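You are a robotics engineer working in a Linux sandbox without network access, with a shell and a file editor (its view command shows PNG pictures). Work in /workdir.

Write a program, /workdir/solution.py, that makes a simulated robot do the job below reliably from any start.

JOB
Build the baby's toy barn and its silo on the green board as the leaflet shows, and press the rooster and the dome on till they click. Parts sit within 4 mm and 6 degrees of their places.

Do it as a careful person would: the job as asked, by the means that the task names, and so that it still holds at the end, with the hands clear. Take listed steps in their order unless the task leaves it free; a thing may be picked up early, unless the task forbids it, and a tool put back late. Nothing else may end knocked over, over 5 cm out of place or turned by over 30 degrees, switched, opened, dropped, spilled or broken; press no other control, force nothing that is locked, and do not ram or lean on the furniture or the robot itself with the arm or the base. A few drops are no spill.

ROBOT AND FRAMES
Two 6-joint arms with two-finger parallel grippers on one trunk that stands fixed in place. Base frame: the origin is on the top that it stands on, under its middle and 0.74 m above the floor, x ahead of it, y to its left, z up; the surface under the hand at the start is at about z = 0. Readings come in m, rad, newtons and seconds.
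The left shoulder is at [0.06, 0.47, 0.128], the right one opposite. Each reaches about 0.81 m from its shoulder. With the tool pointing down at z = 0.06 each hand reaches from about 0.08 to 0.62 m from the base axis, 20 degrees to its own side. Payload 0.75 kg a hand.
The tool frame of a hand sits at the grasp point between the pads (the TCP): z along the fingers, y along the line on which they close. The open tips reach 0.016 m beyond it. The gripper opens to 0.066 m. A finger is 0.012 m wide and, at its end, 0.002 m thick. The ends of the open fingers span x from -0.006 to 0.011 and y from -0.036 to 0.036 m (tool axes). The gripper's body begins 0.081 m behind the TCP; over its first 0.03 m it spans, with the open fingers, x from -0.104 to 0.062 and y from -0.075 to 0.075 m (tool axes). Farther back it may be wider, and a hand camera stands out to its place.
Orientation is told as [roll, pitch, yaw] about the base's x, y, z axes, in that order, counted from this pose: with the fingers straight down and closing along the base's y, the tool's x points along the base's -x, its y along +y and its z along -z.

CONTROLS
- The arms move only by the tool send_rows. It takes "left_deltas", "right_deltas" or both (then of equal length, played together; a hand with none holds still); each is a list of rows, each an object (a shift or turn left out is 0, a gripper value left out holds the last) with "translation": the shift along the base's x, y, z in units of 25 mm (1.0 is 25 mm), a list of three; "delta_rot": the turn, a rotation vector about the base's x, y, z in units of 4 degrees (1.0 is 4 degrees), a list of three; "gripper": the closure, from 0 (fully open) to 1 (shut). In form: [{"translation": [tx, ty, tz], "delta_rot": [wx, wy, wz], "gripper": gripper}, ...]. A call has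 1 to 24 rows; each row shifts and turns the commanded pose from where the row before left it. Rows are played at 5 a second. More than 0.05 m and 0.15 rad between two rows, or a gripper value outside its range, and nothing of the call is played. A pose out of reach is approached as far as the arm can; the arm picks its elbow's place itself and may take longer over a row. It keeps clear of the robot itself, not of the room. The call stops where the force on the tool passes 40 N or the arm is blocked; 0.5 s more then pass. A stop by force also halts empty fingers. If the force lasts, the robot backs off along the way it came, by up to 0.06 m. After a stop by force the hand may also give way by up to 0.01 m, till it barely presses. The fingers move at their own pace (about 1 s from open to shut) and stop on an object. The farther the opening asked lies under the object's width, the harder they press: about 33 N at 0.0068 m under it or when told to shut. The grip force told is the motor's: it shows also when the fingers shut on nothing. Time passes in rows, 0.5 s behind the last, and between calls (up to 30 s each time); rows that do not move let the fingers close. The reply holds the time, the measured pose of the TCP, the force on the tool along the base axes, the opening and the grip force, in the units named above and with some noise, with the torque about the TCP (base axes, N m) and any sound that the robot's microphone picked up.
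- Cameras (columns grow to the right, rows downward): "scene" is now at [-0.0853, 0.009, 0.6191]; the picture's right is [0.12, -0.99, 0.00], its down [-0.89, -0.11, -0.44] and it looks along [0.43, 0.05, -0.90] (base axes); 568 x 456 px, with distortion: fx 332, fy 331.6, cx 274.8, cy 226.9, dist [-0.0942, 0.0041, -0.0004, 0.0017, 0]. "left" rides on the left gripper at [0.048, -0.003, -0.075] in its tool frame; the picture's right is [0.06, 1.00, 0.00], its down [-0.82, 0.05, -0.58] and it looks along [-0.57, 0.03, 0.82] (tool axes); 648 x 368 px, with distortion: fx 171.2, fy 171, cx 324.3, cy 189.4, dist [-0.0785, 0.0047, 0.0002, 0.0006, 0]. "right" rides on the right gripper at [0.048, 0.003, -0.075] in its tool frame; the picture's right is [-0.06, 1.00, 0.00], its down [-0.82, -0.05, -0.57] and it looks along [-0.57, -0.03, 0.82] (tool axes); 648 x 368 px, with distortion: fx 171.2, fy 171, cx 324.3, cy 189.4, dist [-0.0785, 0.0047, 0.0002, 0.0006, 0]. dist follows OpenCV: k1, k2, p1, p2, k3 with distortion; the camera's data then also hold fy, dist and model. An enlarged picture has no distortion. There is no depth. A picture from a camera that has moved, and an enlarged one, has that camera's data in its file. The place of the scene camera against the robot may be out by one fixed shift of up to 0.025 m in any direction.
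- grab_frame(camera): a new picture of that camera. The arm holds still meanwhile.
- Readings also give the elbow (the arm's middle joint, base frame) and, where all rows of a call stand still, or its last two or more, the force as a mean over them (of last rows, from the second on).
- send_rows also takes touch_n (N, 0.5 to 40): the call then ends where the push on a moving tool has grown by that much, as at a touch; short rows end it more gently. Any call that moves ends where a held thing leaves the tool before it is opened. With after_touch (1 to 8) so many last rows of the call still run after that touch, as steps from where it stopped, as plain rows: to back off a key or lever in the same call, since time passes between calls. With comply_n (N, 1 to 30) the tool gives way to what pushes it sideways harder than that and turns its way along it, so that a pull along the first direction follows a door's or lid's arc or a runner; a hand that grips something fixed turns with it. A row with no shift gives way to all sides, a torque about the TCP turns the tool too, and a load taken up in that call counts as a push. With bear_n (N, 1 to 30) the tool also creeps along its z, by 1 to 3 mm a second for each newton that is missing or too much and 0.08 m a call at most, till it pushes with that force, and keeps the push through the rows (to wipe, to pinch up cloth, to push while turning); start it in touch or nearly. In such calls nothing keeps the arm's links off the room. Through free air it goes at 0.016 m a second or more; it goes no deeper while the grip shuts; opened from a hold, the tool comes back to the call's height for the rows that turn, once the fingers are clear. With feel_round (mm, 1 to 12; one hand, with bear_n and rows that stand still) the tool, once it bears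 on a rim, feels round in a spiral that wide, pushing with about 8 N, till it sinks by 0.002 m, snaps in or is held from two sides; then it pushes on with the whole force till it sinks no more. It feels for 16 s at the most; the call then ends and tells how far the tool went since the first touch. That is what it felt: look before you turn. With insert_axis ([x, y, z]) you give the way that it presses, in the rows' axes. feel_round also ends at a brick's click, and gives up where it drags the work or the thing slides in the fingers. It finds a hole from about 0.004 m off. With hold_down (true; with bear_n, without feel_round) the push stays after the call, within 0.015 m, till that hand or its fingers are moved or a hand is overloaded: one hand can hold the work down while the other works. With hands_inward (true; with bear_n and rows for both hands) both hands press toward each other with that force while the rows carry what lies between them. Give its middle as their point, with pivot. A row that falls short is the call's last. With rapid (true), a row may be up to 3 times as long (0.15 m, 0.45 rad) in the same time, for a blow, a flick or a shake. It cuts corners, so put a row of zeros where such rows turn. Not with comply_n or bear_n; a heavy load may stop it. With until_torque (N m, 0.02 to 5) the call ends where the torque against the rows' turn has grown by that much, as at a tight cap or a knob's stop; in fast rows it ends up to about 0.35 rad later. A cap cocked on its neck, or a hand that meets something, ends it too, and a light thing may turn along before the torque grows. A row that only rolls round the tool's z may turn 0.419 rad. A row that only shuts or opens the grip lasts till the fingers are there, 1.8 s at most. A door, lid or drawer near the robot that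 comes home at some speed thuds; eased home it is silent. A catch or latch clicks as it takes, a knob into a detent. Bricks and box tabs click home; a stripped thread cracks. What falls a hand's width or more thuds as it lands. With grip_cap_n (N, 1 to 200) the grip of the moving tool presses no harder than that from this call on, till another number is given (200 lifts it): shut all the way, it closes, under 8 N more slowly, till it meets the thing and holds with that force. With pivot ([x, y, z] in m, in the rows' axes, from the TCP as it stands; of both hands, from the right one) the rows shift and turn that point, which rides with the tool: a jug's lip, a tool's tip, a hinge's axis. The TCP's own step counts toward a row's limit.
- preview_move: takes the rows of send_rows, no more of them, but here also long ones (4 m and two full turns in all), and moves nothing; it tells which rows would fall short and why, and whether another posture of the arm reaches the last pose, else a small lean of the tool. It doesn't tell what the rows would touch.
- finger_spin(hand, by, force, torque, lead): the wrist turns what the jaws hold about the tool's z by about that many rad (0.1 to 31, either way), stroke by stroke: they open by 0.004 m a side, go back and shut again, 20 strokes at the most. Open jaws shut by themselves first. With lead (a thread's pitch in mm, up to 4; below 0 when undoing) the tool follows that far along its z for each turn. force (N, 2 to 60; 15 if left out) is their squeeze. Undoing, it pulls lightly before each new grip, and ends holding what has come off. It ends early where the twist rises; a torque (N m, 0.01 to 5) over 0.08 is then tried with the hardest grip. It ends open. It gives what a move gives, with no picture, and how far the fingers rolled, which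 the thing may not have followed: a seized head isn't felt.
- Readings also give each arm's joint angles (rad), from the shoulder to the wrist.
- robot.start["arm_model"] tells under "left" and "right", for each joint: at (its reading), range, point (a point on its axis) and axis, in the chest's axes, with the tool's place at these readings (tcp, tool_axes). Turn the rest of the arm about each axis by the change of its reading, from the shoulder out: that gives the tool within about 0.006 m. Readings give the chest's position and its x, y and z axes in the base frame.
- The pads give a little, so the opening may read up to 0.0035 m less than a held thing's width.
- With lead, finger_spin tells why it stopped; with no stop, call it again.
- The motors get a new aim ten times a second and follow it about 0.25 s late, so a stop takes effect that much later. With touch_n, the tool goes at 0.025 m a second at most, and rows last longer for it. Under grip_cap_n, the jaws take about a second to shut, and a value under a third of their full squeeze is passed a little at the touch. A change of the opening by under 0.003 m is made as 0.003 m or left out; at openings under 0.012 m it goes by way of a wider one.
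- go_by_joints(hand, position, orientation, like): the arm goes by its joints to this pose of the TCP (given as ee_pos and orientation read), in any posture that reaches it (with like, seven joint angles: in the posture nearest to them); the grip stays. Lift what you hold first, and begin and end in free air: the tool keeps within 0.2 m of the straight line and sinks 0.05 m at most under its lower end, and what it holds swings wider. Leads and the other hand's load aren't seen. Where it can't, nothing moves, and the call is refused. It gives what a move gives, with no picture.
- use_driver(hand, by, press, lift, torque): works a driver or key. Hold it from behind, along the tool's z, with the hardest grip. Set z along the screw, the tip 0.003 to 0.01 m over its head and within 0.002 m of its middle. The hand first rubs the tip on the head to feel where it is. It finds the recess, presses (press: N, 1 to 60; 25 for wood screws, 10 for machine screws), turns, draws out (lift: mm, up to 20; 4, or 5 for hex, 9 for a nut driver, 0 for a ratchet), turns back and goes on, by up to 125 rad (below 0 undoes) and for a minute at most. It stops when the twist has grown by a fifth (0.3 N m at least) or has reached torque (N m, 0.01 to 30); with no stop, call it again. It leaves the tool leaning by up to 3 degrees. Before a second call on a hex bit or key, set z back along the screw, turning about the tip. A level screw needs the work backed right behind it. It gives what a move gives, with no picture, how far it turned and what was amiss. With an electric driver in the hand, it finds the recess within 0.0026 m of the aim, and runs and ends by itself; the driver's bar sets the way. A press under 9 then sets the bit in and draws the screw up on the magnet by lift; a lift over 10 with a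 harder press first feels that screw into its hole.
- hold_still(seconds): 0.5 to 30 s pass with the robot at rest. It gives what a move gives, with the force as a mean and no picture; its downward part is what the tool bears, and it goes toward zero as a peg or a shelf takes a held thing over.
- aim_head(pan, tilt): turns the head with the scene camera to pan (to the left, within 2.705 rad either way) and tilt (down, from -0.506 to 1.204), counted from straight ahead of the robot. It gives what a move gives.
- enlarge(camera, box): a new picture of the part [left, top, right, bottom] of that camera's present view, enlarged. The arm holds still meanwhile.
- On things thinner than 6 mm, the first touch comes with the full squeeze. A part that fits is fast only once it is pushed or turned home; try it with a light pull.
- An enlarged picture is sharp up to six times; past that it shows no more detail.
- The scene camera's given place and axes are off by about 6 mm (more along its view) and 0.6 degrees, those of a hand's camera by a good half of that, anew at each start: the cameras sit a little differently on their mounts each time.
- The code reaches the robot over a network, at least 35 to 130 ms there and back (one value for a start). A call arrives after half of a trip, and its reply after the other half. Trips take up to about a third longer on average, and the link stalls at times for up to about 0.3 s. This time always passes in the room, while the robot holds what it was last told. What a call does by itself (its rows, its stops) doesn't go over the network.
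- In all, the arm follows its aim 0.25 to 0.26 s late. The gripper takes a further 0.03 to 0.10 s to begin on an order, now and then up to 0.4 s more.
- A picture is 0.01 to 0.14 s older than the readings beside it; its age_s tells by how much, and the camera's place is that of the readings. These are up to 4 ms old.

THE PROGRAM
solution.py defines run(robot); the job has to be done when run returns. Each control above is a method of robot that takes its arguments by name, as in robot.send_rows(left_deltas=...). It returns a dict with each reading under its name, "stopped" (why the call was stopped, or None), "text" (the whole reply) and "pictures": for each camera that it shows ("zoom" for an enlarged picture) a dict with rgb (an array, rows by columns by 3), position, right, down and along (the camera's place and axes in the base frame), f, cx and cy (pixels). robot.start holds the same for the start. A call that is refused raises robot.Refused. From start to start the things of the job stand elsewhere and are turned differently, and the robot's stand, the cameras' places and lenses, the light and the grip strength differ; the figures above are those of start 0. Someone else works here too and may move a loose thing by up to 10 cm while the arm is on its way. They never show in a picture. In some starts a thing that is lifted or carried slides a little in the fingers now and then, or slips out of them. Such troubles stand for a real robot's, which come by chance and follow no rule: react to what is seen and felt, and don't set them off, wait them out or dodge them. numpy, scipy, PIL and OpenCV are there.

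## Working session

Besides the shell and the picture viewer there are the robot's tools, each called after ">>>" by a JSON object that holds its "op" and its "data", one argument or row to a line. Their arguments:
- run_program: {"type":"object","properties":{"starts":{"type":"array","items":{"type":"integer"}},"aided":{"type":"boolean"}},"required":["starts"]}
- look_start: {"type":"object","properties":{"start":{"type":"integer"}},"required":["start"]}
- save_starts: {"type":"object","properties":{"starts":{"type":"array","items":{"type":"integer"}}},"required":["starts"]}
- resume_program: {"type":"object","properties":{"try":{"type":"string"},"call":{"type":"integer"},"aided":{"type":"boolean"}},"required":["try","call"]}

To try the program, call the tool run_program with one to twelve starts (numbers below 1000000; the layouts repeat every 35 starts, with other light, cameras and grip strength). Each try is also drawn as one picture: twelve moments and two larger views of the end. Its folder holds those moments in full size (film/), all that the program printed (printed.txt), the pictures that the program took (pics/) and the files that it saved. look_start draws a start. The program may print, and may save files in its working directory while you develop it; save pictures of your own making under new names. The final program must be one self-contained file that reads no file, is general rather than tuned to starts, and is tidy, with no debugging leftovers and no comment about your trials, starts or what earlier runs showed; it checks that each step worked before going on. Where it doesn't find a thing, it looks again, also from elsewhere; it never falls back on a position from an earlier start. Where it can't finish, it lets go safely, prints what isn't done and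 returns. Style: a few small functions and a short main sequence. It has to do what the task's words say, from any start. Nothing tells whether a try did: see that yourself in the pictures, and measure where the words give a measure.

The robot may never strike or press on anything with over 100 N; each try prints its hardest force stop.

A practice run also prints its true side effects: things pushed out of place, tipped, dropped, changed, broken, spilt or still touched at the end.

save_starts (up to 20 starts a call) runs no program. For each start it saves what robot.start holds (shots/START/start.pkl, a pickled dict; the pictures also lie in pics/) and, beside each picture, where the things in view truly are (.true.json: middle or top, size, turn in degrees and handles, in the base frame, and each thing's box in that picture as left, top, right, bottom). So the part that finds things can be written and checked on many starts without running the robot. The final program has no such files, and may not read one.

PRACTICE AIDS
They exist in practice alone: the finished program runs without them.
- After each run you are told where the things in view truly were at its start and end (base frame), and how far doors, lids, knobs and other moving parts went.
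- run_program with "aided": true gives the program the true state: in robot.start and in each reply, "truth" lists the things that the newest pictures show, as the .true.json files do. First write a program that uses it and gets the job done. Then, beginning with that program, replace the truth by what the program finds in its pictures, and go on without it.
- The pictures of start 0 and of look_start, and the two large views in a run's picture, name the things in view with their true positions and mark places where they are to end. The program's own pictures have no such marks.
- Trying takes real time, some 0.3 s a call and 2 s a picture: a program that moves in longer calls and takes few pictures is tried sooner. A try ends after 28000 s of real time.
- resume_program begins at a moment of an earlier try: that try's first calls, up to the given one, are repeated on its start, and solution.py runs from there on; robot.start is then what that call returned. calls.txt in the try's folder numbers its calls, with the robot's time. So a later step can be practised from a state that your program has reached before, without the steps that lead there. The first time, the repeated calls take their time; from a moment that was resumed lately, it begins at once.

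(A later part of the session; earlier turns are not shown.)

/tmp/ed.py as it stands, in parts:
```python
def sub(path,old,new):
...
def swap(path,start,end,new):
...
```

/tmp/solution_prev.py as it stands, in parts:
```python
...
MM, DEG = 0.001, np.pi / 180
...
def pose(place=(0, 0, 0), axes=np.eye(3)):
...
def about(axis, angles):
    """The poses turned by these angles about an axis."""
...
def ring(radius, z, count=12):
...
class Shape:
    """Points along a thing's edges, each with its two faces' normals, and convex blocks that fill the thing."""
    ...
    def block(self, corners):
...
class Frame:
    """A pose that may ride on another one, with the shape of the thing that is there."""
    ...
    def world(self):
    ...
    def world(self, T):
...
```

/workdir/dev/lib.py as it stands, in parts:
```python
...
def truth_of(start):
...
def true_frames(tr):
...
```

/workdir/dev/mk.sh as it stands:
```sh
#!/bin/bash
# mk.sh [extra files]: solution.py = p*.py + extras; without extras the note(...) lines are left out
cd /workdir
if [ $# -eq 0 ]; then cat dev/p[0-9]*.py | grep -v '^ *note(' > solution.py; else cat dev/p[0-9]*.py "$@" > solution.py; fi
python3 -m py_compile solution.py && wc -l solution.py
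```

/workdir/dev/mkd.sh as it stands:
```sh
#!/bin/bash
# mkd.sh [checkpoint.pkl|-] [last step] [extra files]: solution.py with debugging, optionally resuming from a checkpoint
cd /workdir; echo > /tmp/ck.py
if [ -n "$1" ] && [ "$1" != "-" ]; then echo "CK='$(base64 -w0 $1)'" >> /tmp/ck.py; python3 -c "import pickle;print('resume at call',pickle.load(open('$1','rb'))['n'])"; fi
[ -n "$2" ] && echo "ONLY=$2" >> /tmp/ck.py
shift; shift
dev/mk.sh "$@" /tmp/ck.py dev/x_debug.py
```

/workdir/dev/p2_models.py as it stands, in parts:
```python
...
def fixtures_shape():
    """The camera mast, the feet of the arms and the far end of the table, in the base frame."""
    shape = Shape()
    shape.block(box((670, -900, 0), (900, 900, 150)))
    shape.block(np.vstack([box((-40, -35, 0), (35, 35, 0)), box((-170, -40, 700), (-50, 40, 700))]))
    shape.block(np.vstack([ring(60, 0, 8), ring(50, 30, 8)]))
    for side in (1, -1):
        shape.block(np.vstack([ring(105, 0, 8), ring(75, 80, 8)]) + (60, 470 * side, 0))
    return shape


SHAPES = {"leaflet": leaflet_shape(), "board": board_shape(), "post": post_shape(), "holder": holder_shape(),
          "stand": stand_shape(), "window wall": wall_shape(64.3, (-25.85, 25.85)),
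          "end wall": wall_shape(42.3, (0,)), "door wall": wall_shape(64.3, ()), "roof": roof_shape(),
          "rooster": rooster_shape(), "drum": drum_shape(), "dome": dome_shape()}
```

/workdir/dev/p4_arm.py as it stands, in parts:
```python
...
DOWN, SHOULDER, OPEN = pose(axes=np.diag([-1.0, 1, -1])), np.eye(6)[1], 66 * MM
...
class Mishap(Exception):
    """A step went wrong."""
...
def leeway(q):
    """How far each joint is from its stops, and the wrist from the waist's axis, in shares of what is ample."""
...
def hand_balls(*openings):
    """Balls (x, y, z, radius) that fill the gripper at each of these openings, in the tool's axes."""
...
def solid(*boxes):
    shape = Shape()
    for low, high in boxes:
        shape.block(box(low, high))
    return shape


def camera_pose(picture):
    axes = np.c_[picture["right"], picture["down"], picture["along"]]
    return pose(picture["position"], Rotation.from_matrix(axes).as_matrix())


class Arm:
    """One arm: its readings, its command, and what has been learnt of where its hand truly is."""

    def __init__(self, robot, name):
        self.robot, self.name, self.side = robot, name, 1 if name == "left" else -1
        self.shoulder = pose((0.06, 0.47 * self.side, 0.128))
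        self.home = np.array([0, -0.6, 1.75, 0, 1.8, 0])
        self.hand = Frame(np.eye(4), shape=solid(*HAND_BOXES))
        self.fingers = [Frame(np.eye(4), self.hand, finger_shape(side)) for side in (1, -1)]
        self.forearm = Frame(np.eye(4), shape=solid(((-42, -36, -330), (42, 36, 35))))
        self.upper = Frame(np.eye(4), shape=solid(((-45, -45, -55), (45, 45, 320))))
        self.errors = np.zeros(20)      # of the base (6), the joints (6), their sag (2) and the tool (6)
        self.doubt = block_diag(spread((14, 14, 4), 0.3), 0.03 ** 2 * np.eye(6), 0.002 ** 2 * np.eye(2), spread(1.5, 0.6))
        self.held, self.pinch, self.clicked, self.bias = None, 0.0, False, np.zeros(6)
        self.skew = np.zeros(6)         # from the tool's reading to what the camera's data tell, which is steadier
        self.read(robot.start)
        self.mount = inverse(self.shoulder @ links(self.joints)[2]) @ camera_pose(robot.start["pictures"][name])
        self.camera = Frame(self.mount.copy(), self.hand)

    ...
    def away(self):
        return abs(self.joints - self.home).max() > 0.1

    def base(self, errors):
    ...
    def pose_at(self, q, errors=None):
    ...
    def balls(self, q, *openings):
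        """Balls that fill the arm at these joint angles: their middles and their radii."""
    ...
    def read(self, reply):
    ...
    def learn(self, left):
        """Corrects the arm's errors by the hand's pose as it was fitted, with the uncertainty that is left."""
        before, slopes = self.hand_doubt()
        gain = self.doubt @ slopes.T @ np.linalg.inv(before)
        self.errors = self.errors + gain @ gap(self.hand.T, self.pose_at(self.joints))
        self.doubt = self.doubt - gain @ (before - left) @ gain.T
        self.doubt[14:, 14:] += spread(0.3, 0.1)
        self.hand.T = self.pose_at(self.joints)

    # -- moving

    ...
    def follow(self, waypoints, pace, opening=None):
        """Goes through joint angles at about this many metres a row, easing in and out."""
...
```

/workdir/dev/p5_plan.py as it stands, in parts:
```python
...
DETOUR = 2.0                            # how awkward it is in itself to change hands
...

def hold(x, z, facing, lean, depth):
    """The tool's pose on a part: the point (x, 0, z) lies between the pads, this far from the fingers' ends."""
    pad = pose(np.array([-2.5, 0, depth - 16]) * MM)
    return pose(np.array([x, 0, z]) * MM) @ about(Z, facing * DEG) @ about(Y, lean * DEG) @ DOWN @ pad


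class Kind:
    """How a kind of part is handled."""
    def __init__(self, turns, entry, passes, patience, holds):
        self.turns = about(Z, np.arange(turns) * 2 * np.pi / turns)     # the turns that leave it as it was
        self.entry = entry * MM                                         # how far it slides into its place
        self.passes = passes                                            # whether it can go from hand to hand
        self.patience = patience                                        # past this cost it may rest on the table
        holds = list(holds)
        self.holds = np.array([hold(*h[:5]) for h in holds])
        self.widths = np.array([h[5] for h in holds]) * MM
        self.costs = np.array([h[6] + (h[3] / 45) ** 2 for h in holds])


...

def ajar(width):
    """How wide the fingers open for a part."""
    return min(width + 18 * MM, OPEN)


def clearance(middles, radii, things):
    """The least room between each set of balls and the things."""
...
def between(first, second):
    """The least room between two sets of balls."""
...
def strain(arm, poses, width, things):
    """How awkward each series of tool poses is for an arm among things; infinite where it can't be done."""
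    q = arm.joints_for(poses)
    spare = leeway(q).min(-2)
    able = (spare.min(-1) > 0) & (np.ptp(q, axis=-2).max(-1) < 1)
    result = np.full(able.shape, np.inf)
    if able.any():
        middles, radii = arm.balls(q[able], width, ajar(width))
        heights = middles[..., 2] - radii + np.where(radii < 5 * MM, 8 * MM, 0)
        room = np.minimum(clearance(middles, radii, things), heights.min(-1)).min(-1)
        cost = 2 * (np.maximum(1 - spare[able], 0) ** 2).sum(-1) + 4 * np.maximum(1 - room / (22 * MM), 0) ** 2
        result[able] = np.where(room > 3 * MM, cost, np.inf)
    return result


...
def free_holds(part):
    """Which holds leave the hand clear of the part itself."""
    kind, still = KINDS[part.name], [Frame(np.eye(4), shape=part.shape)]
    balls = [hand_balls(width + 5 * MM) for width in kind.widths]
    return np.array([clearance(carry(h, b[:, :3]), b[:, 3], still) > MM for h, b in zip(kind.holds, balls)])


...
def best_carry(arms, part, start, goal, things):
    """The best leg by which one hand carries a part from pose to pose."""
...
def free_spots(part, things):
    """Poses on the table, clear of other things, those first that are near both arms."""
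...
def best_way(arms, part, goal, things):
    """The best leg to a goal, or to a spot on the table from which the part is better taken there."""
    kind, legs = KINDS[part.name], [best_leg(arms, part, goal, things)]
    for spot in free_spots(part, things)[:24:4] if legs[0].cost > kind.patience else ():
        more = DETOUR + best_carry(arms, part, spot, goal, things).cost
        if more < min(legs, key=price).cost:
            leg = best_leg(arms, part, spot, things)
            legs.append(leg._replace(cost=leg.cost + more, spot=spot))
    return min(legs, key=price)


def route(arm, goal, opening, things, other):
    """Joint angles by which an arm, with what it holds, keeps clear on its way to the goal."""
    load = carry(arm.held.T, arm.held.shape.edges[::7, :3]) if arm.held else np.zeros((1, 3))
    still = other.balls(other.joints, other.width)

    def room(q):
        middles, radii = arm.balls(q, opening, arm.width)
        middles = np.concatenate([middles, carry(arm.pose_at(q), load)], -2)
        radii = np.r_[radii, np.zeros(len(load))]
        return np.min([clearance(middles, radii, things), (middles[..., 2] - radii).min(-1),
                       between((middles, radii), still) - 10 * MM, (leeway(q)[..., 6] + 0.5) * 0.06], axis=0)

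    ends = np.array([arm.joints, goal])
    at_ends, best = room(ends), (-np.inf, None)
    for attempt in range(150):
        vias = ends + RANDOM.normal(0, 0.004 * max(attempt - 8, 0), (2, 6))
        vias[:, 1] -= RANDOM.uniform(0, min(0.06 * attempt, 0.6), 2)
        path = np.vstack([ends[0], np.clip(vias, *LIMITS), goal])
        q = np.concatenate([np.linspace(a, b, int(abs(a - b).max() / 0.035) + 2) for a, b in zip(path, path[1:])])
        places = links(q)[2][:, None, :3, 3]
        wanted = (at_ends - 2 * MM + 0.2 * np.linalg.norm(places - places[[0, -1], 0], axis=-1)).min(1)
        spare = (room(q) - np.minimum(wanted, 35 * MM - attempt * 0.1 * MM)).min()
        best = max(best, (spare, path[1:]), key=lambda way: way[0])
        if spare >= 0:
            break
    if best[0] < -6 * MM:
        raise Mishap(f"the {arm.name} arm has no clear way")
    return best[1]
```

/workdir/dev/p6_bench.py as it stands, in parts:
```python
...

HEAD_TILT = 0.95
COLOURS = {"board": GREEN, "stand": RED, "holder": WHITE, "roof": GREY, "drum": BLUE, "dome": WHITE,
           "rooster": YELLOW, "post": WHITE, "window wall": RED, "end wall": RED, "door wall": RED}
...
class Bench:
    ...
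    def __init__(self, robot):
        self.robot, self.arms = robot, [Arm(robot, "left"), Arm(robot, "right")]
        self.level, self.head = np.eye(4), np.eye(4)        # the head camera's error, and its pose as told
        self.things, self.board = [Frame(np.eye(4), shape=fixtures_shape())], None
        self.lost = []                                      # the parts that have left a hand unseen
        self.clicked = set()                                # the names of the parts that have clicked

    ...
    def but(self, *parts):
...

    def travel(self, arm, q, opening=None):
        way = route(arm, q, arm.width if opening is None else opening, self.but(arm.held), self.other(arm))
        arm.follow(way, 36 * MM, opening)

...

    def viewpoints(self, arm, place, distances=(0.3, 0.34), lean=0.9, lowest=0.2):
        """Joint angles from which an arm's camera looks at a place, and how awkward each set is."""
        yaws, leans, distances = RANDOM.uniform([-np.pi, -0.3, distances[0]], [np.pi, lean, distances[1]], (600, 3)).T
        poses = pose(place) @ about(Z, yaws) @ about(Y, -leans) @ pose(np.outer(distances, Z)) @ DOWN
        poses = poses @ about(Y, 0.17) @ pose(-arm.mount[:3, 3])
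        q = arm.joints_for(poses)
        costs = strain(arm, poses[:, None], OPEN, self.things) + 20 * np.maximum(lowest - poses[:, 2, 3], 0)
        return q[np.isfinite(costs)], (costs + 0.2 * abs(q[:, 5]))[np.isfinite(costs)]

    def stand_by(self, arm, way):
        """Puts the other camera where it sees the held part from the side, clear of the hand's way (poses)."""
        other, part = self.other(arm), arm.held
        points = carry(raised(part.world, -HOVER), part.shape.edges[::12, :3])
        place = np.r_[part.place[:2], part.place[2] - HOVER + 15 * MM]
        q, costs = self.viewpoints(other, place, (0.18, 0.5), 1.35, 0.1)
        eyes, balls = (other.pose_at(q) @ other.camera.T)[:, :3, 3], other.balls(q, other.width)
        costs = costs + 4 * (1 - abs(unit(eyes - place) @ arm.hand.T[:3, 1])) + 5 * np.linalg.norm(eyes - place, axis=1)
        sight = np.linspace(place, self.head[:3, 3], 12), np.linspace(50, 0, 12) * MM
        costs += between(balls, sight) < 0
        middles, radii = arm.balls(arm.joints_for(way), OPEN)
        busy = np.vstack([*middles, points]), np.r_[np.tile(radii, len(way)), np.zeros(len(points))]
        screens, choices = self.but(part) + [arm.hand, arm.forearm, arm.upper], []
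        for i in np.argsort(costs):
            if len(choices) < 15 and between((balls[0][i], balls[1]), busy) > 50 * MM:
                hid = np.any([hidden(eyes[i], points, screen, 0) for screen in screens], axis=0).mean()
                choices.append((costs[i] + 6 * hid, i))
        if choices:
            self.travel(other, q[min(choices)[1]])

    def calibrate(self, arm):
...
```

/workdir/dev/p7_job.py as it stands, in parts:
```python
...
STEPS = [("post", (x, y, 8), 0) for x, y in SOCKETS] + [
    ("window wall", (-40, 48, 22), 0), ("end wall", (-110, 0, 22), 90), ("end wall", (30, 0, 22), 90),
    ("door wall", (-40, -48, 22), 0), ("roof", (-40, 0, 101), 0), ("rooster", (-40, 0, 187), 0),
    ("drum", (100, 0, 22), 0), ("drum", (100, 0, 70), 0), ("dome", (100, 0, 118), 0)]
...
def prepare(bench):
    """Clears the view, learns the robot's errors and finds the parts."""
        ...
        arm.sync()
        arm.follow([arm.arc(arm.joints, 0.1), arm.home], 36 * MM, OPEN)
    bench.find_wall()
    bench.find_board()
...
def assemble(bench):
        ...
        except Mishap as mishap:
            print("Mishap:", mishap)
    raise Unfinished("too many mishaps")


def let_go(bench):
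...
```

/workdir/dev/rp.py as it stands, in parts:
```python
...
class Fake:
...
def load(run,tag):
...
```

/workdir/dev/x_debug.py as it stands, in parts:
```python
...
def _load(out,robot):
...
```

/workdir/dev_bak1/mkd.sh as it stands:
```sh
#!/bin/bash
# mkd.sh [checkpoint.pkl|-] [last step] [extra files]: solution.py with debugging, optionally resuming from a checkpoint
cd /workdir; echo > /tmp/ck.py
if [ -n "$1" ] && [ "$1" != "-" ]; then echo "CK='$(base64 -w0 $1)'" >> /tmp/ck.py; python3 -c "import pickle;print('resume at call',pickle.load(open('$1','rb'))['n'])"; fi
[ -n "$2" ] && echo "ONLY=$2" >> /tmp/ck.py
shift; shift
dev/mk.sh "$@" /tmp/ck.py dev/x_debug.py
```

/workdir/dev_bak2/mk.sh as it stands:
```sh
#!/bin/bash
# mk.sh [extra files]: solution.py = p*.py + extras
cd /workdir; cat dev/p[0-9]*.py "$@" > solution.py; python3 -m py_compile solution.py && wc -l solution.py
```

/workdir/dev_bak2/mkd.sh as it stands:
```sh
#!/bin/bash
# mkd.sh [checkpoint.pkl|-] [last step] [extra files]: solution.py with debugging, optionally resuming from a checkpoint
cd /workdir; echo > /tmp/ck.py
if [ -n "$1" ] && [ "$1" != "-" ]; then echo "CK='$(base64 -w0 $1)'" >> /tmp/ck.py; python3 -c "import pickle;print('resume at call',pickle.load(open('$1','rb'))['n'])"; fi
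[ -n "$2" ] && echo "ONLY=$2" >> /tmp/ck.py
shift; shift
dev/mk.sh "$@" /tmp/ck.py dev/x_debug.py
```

```bash
cd /workdir; sed -n '214,241p' runs/020_start2/log.txt | cut -c1-520; sed -n 474,482p runs/020_start2/calls.txt; grep -n "left the tool" runs/*/log.txt runs/*/printed.txt | cut -c1-200
```

```text
==== STEP 9 roof call 467 t518
LEG roof right cost 0.1 spot False axis [ 0.   0.2 -1. ] [ 0.   0.8 83.3]
L101 c471 t526 r hand[0.4 -0.9 5.4 -0.1 -0.5 0. ] roof[-0.2 0.2 0.4 -0. -0.1 0. ]0.88/383,0.94/349
L102 c474 t528 r hand[-0.1 -0.3 0.2 0.  0.1 -0.1] roof[-0. -0.1 0.1 -0.1 -0. -0. ]0.86/383,0.95/331
     settle 0 z-1.2
L103 c479 t534 r hand[-0.3 0.5 0.3 0.1 0.1 0.2] roof[0.7 -0.1 -0.1 0.  0.6 0. ]0.79/362,0.87/308
  STOPPED c480 t537.6 stopped in row 7 (right hand): the held thing left the tool; the commanded pose is now the measured one | left_ee_pos: [0.2546, 0.4712, 0.3316] left_contact_force: [0.8, 0.0, 0.5] left_width: 0.0228 left_joint angles: [-0.009, -0.586, 0.0, 1.754, 0.003, 1.798, -0.007] right_ee_pos: [0.4005, -0.3584, 0.3168] right_contact_force: [2.6, 0.9, 3.3] right_width: 0.0 right_joint angles: [0.206, -0.222, 0.0, 1.573, 0.199, 1.422, -2.157] right joints allow a turn about the tool's z of: [5.061, -0.873]
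Mishap: the right arm was stopped: stopped in row 7 (right hand): the held thing left the tool; the commanded pose is now the measured one
==== RECOVER call 480 t538
S104 c494 roof True [ 462.3 -368.6    0.8] yaw 51.1 up 1.00 pics 1 None
==== STEP 9 roof call 496 t550
LEG roof right cost 0.1 spot False axis [ 0.   0.2 -1. ] [ 0.   0.8 83.3]
L105 c499 t555 r hand[1. -0.5 -0.6 -0.1 0.  0. ] roof[-0.7 0.6 0.8 0. -0.  0. ]0.83/382,0.94/349
L106 c502 t557 r hand[0. -0.1 -0.5 0.1 0.1 -0. ] roof[0.1 -0.1 -0.  0.  0. -0.1]0.79/382,0.91/330
     settle 0 y-0.6
L107 c507 t563 r hand[0.3 -0.2 0.3 0.1 0.2 -0. ] roof[0.6 0.  0.5 -0.1 0.3 0.1]0.77/368,0.87/308
Mishap: the left arm has no clear way
==== RECOVER call 508 t569
==== STEP 9 roof call 522 t584
L108 c524 t584 r hand[-0.4 0.3 0.7 0.4 -0.3 -0. ] roof[0.1 -0.1 -0.3 -0.  0.2 -0. ]0.72/120,0.82/307
Mishap: the left arm has no clear way
==== RECOVER call 525 t588
==== STEP 9 roof call 539 t603
L109 c541 t603 r hand[0. -0.1 -0.8 0.2 -0.1 0.1] roof[0.2 -0.1 2.3 0.1 -0.3 -0.1]0.70/121,0.84/310
Mishap: the left arm has no clear way
==== RECOVER call 542 t607
==== STEP 9 roof call 556 t622
L110 c558 t622 r hand[-0.4 -0.1 0.3 0.2 0.1 0.2] roof[-0. -0. -0. 0. -0. -0.]0.74/120,0.83/310
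474 528.4 s enlarge
475 530.5 s send_rows
476 532.3 s send_rows
477 534.5 s send_rows
478 534.5 s enlarge
479 534.6 s enlarge
480 537.6 s send_rows
481 539.2 s hold_still
482 543.7 s send_rows
runs/018_start2/log.txt:219:  STOPPED c400 t426.9 stopped in row 4 (right hand): the held thing left the tool; the commanded pose is now the measured one | left_ee_pos: [0.2508, 0.4966, 0.3333] left_c
runs/018_start2/log.txt:220:Mishap: the right arm was stopped: stopped in row 4 (right hand): the held thing left the tool; the commanded pose is now the measured one
runs/020_start2/log.txt:220:  STOPPED c480 t537.6 stopped in row 7 (right hand): the held thing left the tool; the commanded pose is now the measured one | left_ee_pos: [0.2546, 0.4712, 0.3316] left_c
runs/020_start2/log.txt:221:Mishap: the right arm was stopped: stopped in row 7 (right hand): the held thing left the tool; the commanded pose is now the measured one
runs/018_start2/printed.txt:2:Mishap: the right arm was stopped: stopped in row 4 (right hand): the held thing left the tool; the commanded pose is now the measured one
runs/020_start2/printed.txt:1:Mishap: the right arm was stopped: stopped in row 7 (right hand): the held thing left the tool; the commanded pose is now the measured one
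```

```bash
cd /workdir; cat > dev/ck.py <<'E'
"""loadck('020_start1',435) -> bench"""
__name__='lib'
exec(open('/workdir/dev/rp.py').read())
def loadck(run,n):
    c=pickle.load(open(f'/workdir/runs/{run}/ck{n:04d}.pkl','rb')); return _load(c['bench'],Fake(c['start'],[]))
E
cat > /tmp/r1.py <<'E'
exec(open('/workdir/dev/ck.py').read())
b=loadck('020_start1',435); L,R=b.arms
print(L.joints,R.joints,L.hand.place,R.hand.place)
q=np.linspace(L.joints,L.home,12); still=R.balls(R.joints,R.width)
m,r=L.balls(q,L.width)
print(clearance(m,r,b.things)*1000,between((m,r),still)*1000,leeway(q)[:,6])
for t in b.things: print(t.name,(clearance(m,r,[t])*1000).min().round(),end='; ')
t=time.time()
try: route(L,L.home,L.width,b.things,R)
except Mishap as e: print(e)
print(time.time()-t)
E
python3 /tmp/r1.py
```

```text
[-1.56  0.19  1.67  1.03  0.76 -1.45] [ 0.83 -0.17  2.11  0.3   0.85 -0.74] [ 0.18 -0.06  0.22] [ 0.27 -0.19  0.14]
[23.44 60.   60.   60.   51.39 37.27 27.95 24.23 26.6  35.28 50.17 43.45] [102.87  97.19 127.69 173.11 230.07 288.78 343.06 392.42 435.77 472.79 503.46 526.69] [5.38 5.12 4.83 4.51 4.17 3.8  3.42 3.01 2.58 2.14 1.69 1.23]
 23.0;  24.0; board 60.0; leaflet 60.0; stand 60.0; door wall 60.0; end wall 60.0; end wall 60.0; window wall 60.0; holder 60.0; post 60.0; post 60.0; post 60.0; post 60.0; roof 60.0; drum 60.0; drum 60.0; dome 60.0; rooster 60.0; the left arm has no clear way
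3.3331410884857178
```

```bash
cd /workdir; cat /tmp/ed.py; cat dev/u5.py
```

```text
def sub(path,old,new):
    s=open('/workdir/dev/'+path).read(); assert s.count(old)==1,(path,old,s.count(old)); open('/workdir/dev/'+path,'w').write(s.replace(old,new))
def swap(path,start,end,new):
    s=open('/workdir/dev/'+path).read(); assert s.count(start)==1,(path,start,s.count(start)); a=s.index(start); b=s.index(end,a+1) if end else len(s)
    open('/workdir/dev/'+path,'w').write(s[:a]+new+s[b:])
exec(open('/workdir/dev/lib.py').read())
class Rb: pass
def goals(B):
    G=[('post',pose((x*MM,y*MM,.005))) for x,y in SOCKETS]
    G+=[('window wall',pose((-.04,.048,.02))),('end wall',pose((-.11,0,.02))@about(Z,90*DEG)),('end wall',pose((.03,0,.02))@about(Z,90*DEG)),('door wall',pose((-.04,-.048,.02)))]
    G+=[('roof',pose((-.04,0,.104))),('rooster',pose((-.04,0,.19))),('drum',pose((.1,0,.02))),('drum',pose((.1,0,.068))),('dome',pose((.1,0,.116)))]
    return [(n,B.world@T) for n,T in G]
def desc(part,G):
    z=G[:3,2]; return f"lean{np.degrees(np.arccos(-z[2])):3.0f}"
for s in map(int,sys.argv[1:]):
    rb=Rb(); rb.start=pickle.load(open(f'/workdir/shots/{s}/start.pkl','rb')); arms=[Arm(rb,'left'),Arm(rb,'right')]
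    tr=truth_of(s); things=true_frames(tr); B=[t for t in things if t.name=='board'][0]
    for t in tr:
        if 'leaflet' in t['name']: things.append(Frame(pose((*t['centre'][:2],0))@about(Z,t['yaw']*DEG)@pose((0,-.0965,0)),None,SHAPES['leaflet'],'leaflet'))
    things.append(Frame(np.eye(4),None,fixtures_shape()))
    done=[]; line=f'{s:2d}'; t0=time.time()
    for n,goal in goals(B):
        opts=[]
        for p in things:
            if p.name==n and p not in done:
                opts.append((best_way(arms,p,goal,[t for t in things if t is not p]),p))
                if opts[-1][0][0]<1: break
        (c,arm,G,w,to),p=min(opts,key=lambda o:o[0][0]); 
        line+=f"|{n[:3]} {arm.name[0]}{'H' if to is None else ' ' if to is goal else 'T'}{c:3.1f}{desc(p,G)[4:]}"
        p.world=goal; done.append(p)
    print(line,f'{time.time()-t0:.0f}s',flush=True)
```

```bash
cd /workdir; cat > /tmp/e1.py <<'E'
exec(open('/tmp/ed.py').read())
sub('p2_models.py','''    """The camera mast, the feet of the arms and the far end of the table, in the base frame."""''','''    """The camera mast and the far end of the table, in the base frame."""''')
sub('p2_models.py','''    for side in (1, -1):
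        shape.block(np.vstack([ring(105, 0, 8), ring(75, 80, 8)]) + (60, 470 * side, 0))
    return shape
''','''    return shape


def foot_shape():
    """The room round an arm's foot that the robot keeps its hands out of, from the shoulder."""
    shape = Shape()
    shape.block(np.vstack([ring(107, z, 20) for z in (-128, -42)]) + (7, 0, 0))
    shape.block(np.vstack([ring(48, z) for z in (-128, 28)]))
    return shape
''')
sub('p4_arm.py','''        self.errors = np.zeros(20) ''','''        self.foot = Frame(self.shoulder, shape=foot_shape())
        self.snags = []                 # the joint angles at which something has gone wrong
        self.errors = np.zeros(20) ''')
sub('p4_arm.py','''        self.hand.T = self.pose_at(self.joints)

    # -- moving''','''        self.hand.T, self.foot.T = self.pose_at(self.joints), self.base(self.errors)

    # -- moving''')
sub('p5_plan.py','''def hold(x, z, facing, lean, depth):
    """The tool's pose on a part: the point (x, 0, z) lies between the pads, this far from the fingers' ends."""
    pad = pose(np.array([-2.5, 0, depth - 16]) * MM)
    return pose(np.array([x, 0, z]) * MM) @ about(Z, facing * DEG) @ about(Y, lean * DEG) @ DOWN @ pad
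''','''def hold(x, z, width, depth, lean, facing=0, tip=0, cost=0):
    """A way to grip a part, with its point (x, 0, z) between the pads, this deep: the tool's pose, width and cost."""
    axes = about(X, tip * DEG) @ about(Z, facing * DEG) @ about(Y, lean * DEG) @ DOWN
    pad = pose(np.array([-2.5, 0, depth - 16]) * MM)
    return pose(np.array([x, 0, z]) * MM) @ axes @ pad, width * MM, cost + (lean / 45) ** 2
''')
swap('p5_plan.py','''        holds = list(holds)''','''def ajar''','''        self.holds, self.widths, self.costs = map(np.array, zip(*holds))


def leans(most):
    return range(-most, most + 1, 12)


def wall_kind(*spots):
    return Kind(2, 85, True, np.inf, [hold(x, 70, 6, 13, lean, cost=abs(x) / 25) for x in spots for lean in leans(72)])


def rooster_kind():
    """The rooster is held by its faces or by its foot, or at a pinch between its sole and its back."""
    holds = [hold(0, 27, 5, 6, lean, facing) for facing in (0, 180) for lean in leans(84)]
    holds += [hold(0, 6, 18, 5, side * lean, facing, cost=-1)
              for facing in (90, -90) for side in (1, -1) for lean in range(52, 125, 8)]
    holds += [hold(-1.2, 18, 36, 3.5, lean, facing, tip, 10)
              for facing in (0, 180) for tip in (90, -90) for lean in leans(36)]
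    return Kind(1, 11, True, 14, holds)


KINDS = {
    "post": Kind(4, 14, True, 20, [hold(0, z, 20, 12, lean, cost=(82 - z) / 25) for z in (82, 48) for lean in leans(96)]),
    "window wall": wall_kind(0, 22, -22, 46, -46), "door wall": wall_kind(0, 22, -22, 46, -46),
    "end wall": wall_kind(0, 22, -22), "rooster": rooster_kind(),
    "roof": Kind(2, 6, False, 3, [hold(0, 75, 30, 8, lean, facing) for facing in (0, 90) for lean in leans(60)]),
    "drum": Kind(18, 108, False, 3, [hold(0, 34, 50, 9, lean) for lean in leans(60)]),
    "dome": Kind(18, 12, False, 5, [hold(0, 8.5, 52, 4.5, lean) for lean in leans(60)])}


''')
sub('p5_plan.py','''        result[able] = np.where''','''        cost += sum(3 * np.exp(-((q[able] - snag) ** 2).sum(-1).min(-1) / 0.1) for snag in arm.snags)
        result[able] = np.where''')
sub('p5_plan.py','''hand_balls(width + 5 * MM)''','''hand_balls(width + 9 * MM)''')
sub('p5_plan.py','''            legs.append(leg._replace(cost=leg.cost + more, spot=spot))
    return min(legs, key=price)
''','''            legs.append(leg._replace(cost=leg.cost + more, spot=spot))
    for spot in free_spots(part, things)[:24:4] if np.isinf(min(legs, key=price).cost) else ():
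        spot = spot @ pose(-part.place * [1, 1, 0]) @ part.world
        leg = best_carry(arms, part, part.world, spot, things)
        legs.append(leg._replace(cost=leg.cost + 10 * DETOUR, spot=spot))
    return min(legs, key=price)
''')
swap('p5_plan.py','''        wanted = (at_ends''',None,'''        wanted, rooms = (at_ends - 4 * MM + 0.15 * np.linalg.norm(places - places[[0, -1], 0], axis=-1)).min(1), room(q)
        best = max(best, (rooms[rooms < wanted].min(initial=1), path[1:]), key=lambda way: way[0])
        if best[0] > (35 - 0.25 * attempt) * MM:
            break
    return best[1] if best[0] > 4 * MM else None
''')
sub('p6_bench.py','''        self.things, self.board = [Frame(np.eye(4), shape=fixtures_shape())], None
''','''        self.things, self.board = [Frame(np.eye(4), shape=fixtures_shape())] + [arm.foot for arm in self.arms], None
''')
swap('p6_bench.py','''    def travel(self''','''    def viewpoints''','''    def way(self, arm, q, opening=None):
        return route(arm, q, arm.width if opening is None else opening, self.but(arm.held), self.other(arm))

    def travel(self, arm, q, opening=None):
        """Takes an arm to these joint angles; the other one makes room if it has to and can."""
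        way, other = self.way(arm, q, opening), self.other(arm)
        if way is None and other.away and (aside := self.way(other, other.home)) is not None:
            other.follow(aside, PACE)
            way = self.way(arm, q, opening)
        if way is None:
            raise Mishap(f"the {arm.name} arm has no clear way")
        arm.follow(way, PACE, opening)

    def go_home(self, arm):
        if arm.away:
            self.travel(arm, arm.home)

''')
sub('p6_bench.py','''        if choices:
            self.travel(other, q[min(choices)[1]])
''','''        for _, i in sorted(choices)[:5]:
            if (way := self.way(other, q[i])) is not None:
                return other.follow(way, PACE)
''')
sub('p6_bench.py','''HEAD_TILT = 0.95
''','''HEAD_TILT, PACE = 0.95, 36 * MM
''')
sub('p7_job.py','arm.home], 36 * MM, OPEN)','arm.home], PACE, OPEN)')
sub('p7_job.py','''            print("Mishap:", mishap)
''','''            print("Mishap:", mishap)
            for arm in bench.arms:
                arm.snags += [arm.joints] * arm.away
''')
sub('p4_arm.py','return abs(self.joints - self.home).max() > 0.1','return bool(abs(self.joints - self.home).max() > 0.1)')
E
python3 /tmp/e1.py
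cat > dev/u5.py <<'E'
exec(open('/workdir/dev/lib.py').read())
class Rb: pass
for s in map(int,sys.argv[1:]):
    rb=Rb(); rb.start=pickle.load(open(f'/workdir/shots/{s}/start.pkl','rb')); arms=[Arm(rb,'left'),Arm(rb,'right')]
    tr=truth_of(s); things=true_frames(tr); B=[t for t in things if t.name=='board'][0]
    for t in tr:
        if 'leaflet' in t['name']: things.append(Frame(pose((*t['centre'][:2],0))@about(Z,t['yaw']*DEG)@pose((0,-.0965,0)),None,SHAPES['leaflet'],'leaflet'))
    things+=[Frame(np.eye(4),None,fixtures_shape()),Frame(pose(.595*Y),shape=solid(((-900, -5, 0), (900, 200, 900)), ((-900, -70, 420), (-200, 0, 900))))]+[a.foot for a in arms]
    done=[]; line=f'{s:2d}'; t0=time.time()
    for n,p,yaw in STEPS:
        goal=B.world@pose(np.array(p)*MM)@about(Z,yaw*DEG); opts=[]
        for p in things:
            if p.name==n and p not in done:
                opts.append(best_way(arms,p,goal,[t for t in things if t is not p]))
                if opts[-1].cost<1: break
        if not opts: line+=f'|{n[:3]} ?'; continue
        l=min(opts,key=price); p=l.part
        line+=f"|{n[:3]} {l.arm.name[0]}{'' if l.spot is None else 'T'}{l.cost:3.1f}"
        if l.cost>20 and l.spot is not None:
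            line+=f'(w{l.width*1000:.0f})'; p.world=l.spot; l=best_way(arms,p,goal,[t for t in things if t is not p]); line+=f'>{l.cost:.1f}'
        p.world=goal; done.append(p)
    print(line,f'{time.time()-t0:.0f}s',flush=True)
E
export OMP_NUM_THREADS=1; (timeout 570 python3 dev/u5.py 1 21 26 24 30 0 2 3 4 5 6 7 8 9 10 11 12 > /tmp/a.txt 2>&1 &  timeout 570 python3 dev/u5.py 13 14 15 16 17 18 19 20 22 23 25 27 28 29 31 32 33 34 > /tmp/b.txt 2>&1; wait); cat /tmp/a.txt /tmp/b.txt
```

```text
 1|pos lT2.0|pos l2.9|pos l5.0|pos l0.3|win r3.8|end r2.1|end r3.2|doo r0.3|roo r0.0|roo rT11.0|dru l0.7|dru r0.1|dom r3.4 38s
21|pos l0.0|pos l0.0|pos l0.0|pos l0.0|win l0.5|end l0.7|end l1.8|doo l0.0|roo r0.3|roo rT34.6(w36)>6.9|dru r0.7|dru r0.1|dom r3.4 16s
26|pos l0.4|pos l0.7|pos lT2.6|pos l0.4|win l4.6|end l2.0|end r5.8|doo l0.5|roo r0.1|roo rT23.7(w18)>6.9|dru r0.7|dru r0.1|dom r3.4 29s
24|pos l2.3|pos l2.3|pos l2.5|pos l3.8|win l0.5|end l0.7|end l1.5|doo l0.3|roo r0.6|roo rT23.5(w18)>6.9|dru r0.7|dru r0.6|dom r3.5 23s
30|pos l0.6|pos l2.0|pos l0.0|pos l0.1|win l0.7|end l10.9|end l1.7|doo l2.0|roo r0.1|roo r7.4|dru l0.7|dru rT2.1|dom rT7.9 28s
 0|pos l0.1|pos l1.1|pos l2.0|pos l8.8|win l0.6|end l0.6|end l1.6|doo l0.0|roo r0.3|roo r6.8|dru l0.9|dru rT2.4|dom rT7.3 33s
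 2|pos l1.2|pos l0.1|pos l0.3|pos l0.0|win l4.7|end l2.0|end l1.8|doo l0.1|roo r0.1|roo r7.9|dru r1.3|dru r0.1|dom r3.4 10s
 3|pos l2.6|pos l0.7|pos l2.7|pos l2.7|win l0.5|end l0.7|end l1.5|doo l0.0|roo r0.7|roo r6.9|dru r0.7|dru r0.7|dom r4.3 8s
 4|pos l0.0|pos l0.1|pos l0.0|pos l2.5|win l0.5|end l2.5|end l3.0|doo r2.1|roo r0.1|roo r8.1|dru r2.6|dru r2.4|dom r3.9 11s
 5|pos l2.0|pos l2.2|pos l2.4|pos l1.6|win l0.5|end l0.9|end l1.6|doo l0.0|roo r0.6|roo r7.0|dru l0.7|dru l0.1|dom rT7.9 18s
 6|pos l0.2|pos l0.3|pos l0.6|pos l0.7|win l0.7|end l0.8|end l3.6|doo r1.7|roo r0.1|roo r7.3|dru r0.7|dru r0.1|dom r3.5 8s
 7|pos l1.7|pos l2.2|pos l3.1|pos linf|win l0.5|end l0.7|end l1.6|doo l0.0|roo l1.2|roo r6.8|dru r0.7|dru r0.3|dom r4.0 51s
 8|pos l0.0|pos l0.0|pos l0.3|pos l0.3|win l1.0|end l0.8|end r5.9|doo l0.1|roo r0.1|roo r7.4|dru r0.7|dru r0.1|dom r3.4 7s
 9|pos l1.6|pos l0.9|pos l0.3|pos l0.0|win l1.0|end l10.8|end l1.9|doo l0.3|roo r0.1|roo r7.7|dru rT3.0|dru r2.7|dom r3.9 29s
10|pos l0.5|pos l0.3|pos l0.0|pos l0.0|win l1.0|end l3.5|end l1.7|doo l0.1|roo r0.1|roo r7.1|dru l0.7|dru r0.5|dom r3.8 9s
11|pos l2.1|pos l0.3|pos l2.3|pos l0.2|win l0.5|end l0.7|end l1.7|doo l0.6|roo r0.7|roo r6.9|dru r0.7|dru r0.7|dom r4.4 9s
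12|pos l0.7|pos l0.0|pos l4.0|pos l0.7|win l3.3|end l1.1|end r5.0|doo l0.3|roo r0.1|roo r7.4|dru r0.7|dru r0.1|dom r3.8 13s
13|pos l2.5|pos l2.6|pos l0.8|pos l2.7|win l0.5|end l0.7|end l1.5|doo l0.0|roo r0.4|roo r7.0|dru rT2.7|dru rT2.2|dom rT7.2 38s
14|pos l3.4|pos lT2.0|pos l0.3|pos l8.4|win l4.6|end r2.2|end r2.9|doo r0.3|roo r0.0|roo r9.5|dru l0.7|dru r2.8|dom r3.9 23s
15|pos l2.3|pos l2.3|pos l2.0|pos l1.1|win l0.5|end l0.7|end l1.5|doo l0.0|roo r0.7|roo r6.9|dru rT2.7|dru rT2.8|dom l3.4 35s
16|pos l0.8|pos l3.1|pos l0.0|pos l2.5|win l1.7|end l2.6|end l2.0|doo r2.1|roo r0.0|roo rT8.7|dru rT2.8|dru r1.5|dom r3.6 44s
17|pos l0.0|pos l0.0|pos l0.7|pos l0.1|win l0.5|end l0.7|end l1.5|doo l0.1|roo r0.4|roo r6.9|dru l0.8|dru l1.2|dom rT7.4 16s
18|pos l0.4|pos l0.5|pos l0.0|pos l0.0|win l0.6|end l10.9|end l1.6|doo l0.3|roo r0.1|roo r7.8|dru l0.7|dru rT2.1|dom rT7.4 31s
19|pos l2.2|pos l2.4|pos l0.3|pos l3.0|win l0.5|end l0.7|end l1.5|doo l0.0|roo l1.8|roo r7.0|dru l0.7|dru r0.8|dom r4.4 8s
20|pos l0.0|pos l0.0|pos l0.0|pos l0.1|win l0.5|end l0.7|end l1.7|doo l0.1|roo r0.1|roo r7.1|dru r0.7|dru r0.4|dom r3.6 9s
22|pos l2.8|pos l0.1|pos l6.6|pos l0.1|win r1.1|end r2.6|end l3.4|doo r2.0|roo r0.0|roo rT8.8|dru r0.7|dru r0.1|dom r3.8 32s
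23|pos l0.0|pos l0.0|pos l0.1|pos l0.0|win l0.6|end l0.7|end l1.7|doo l0.1|roo r0.1|roo r7.1|dru r0.7|dru r0.1|dom r3.4 9s
25|pos l0.8|pos l2.5|pos l0.3|pos l7.3|win r1.3|end r1.0|end r1.3|doo r0.0|roo r0.0|roo rT10.3|dru r0.7|dru r0.1|dom r3.4 21s
27|pos l2.1|pos l2.2|pos l2.1|pos l0.1|win l0.5|end l1.0|end l1.0|doo l0.0|roo r1.1|roo r6.7|dru r0.7|dru r0.1|dom r3.8 9s
28|pos l0.0|pos l0.0|pos l0.4|pos l0.1|win l0.6|end l0.7|end l8.0|doo l0.1|roo r0.1|roo r7.2|dru r0.7|dru r0.1|dom r3.5 8s
29|pos l0.0|pos l0.0|pos l0.1|pos l0.0|win l0.6|end l0.7|end l2.3|doo l0.0|roo r0.1|roo r7.5|dru r0.7|dru r0.1|dom r3.5 7s
31|pos l0.0|pos l0.1|pos l0.0|pos l0.7|win l0.7|end l1.0|end l1.8|doo l4.3|roo r0.1|roo r11.9|dru rT2.8|dru rT2.9|dom rT7.9 30s
32|pos l2.4|pos l2.4|pos l2.4|pos l1.1|win l0.5|end l0.7|end l1.5|doo l0.1|roo r1.1|roo r6.8|dru l1.6|dru rT2.1|dom l3.8 22s
33|pos l0.6|pos l1.4|pos l0.0|pos l2.5|win l1.1|end l2.0|end l1.3|doo r2.0|roo r0.1|roo rT8.8|dru rT2.7|dru r2.7|dom r3.9 33s
34|pos l2.7|pos l1.1|pos l0.0|pos l0.1|win l1.0|end l11.1|end l2.0|doo l1.7|roo r0.0|roo r7.4|dru l1.9|dru r2.8|dom r3.5 24s
```

```bash
cd /workdir; dev/mkd.sh
```

```text
1922 solution.py
```

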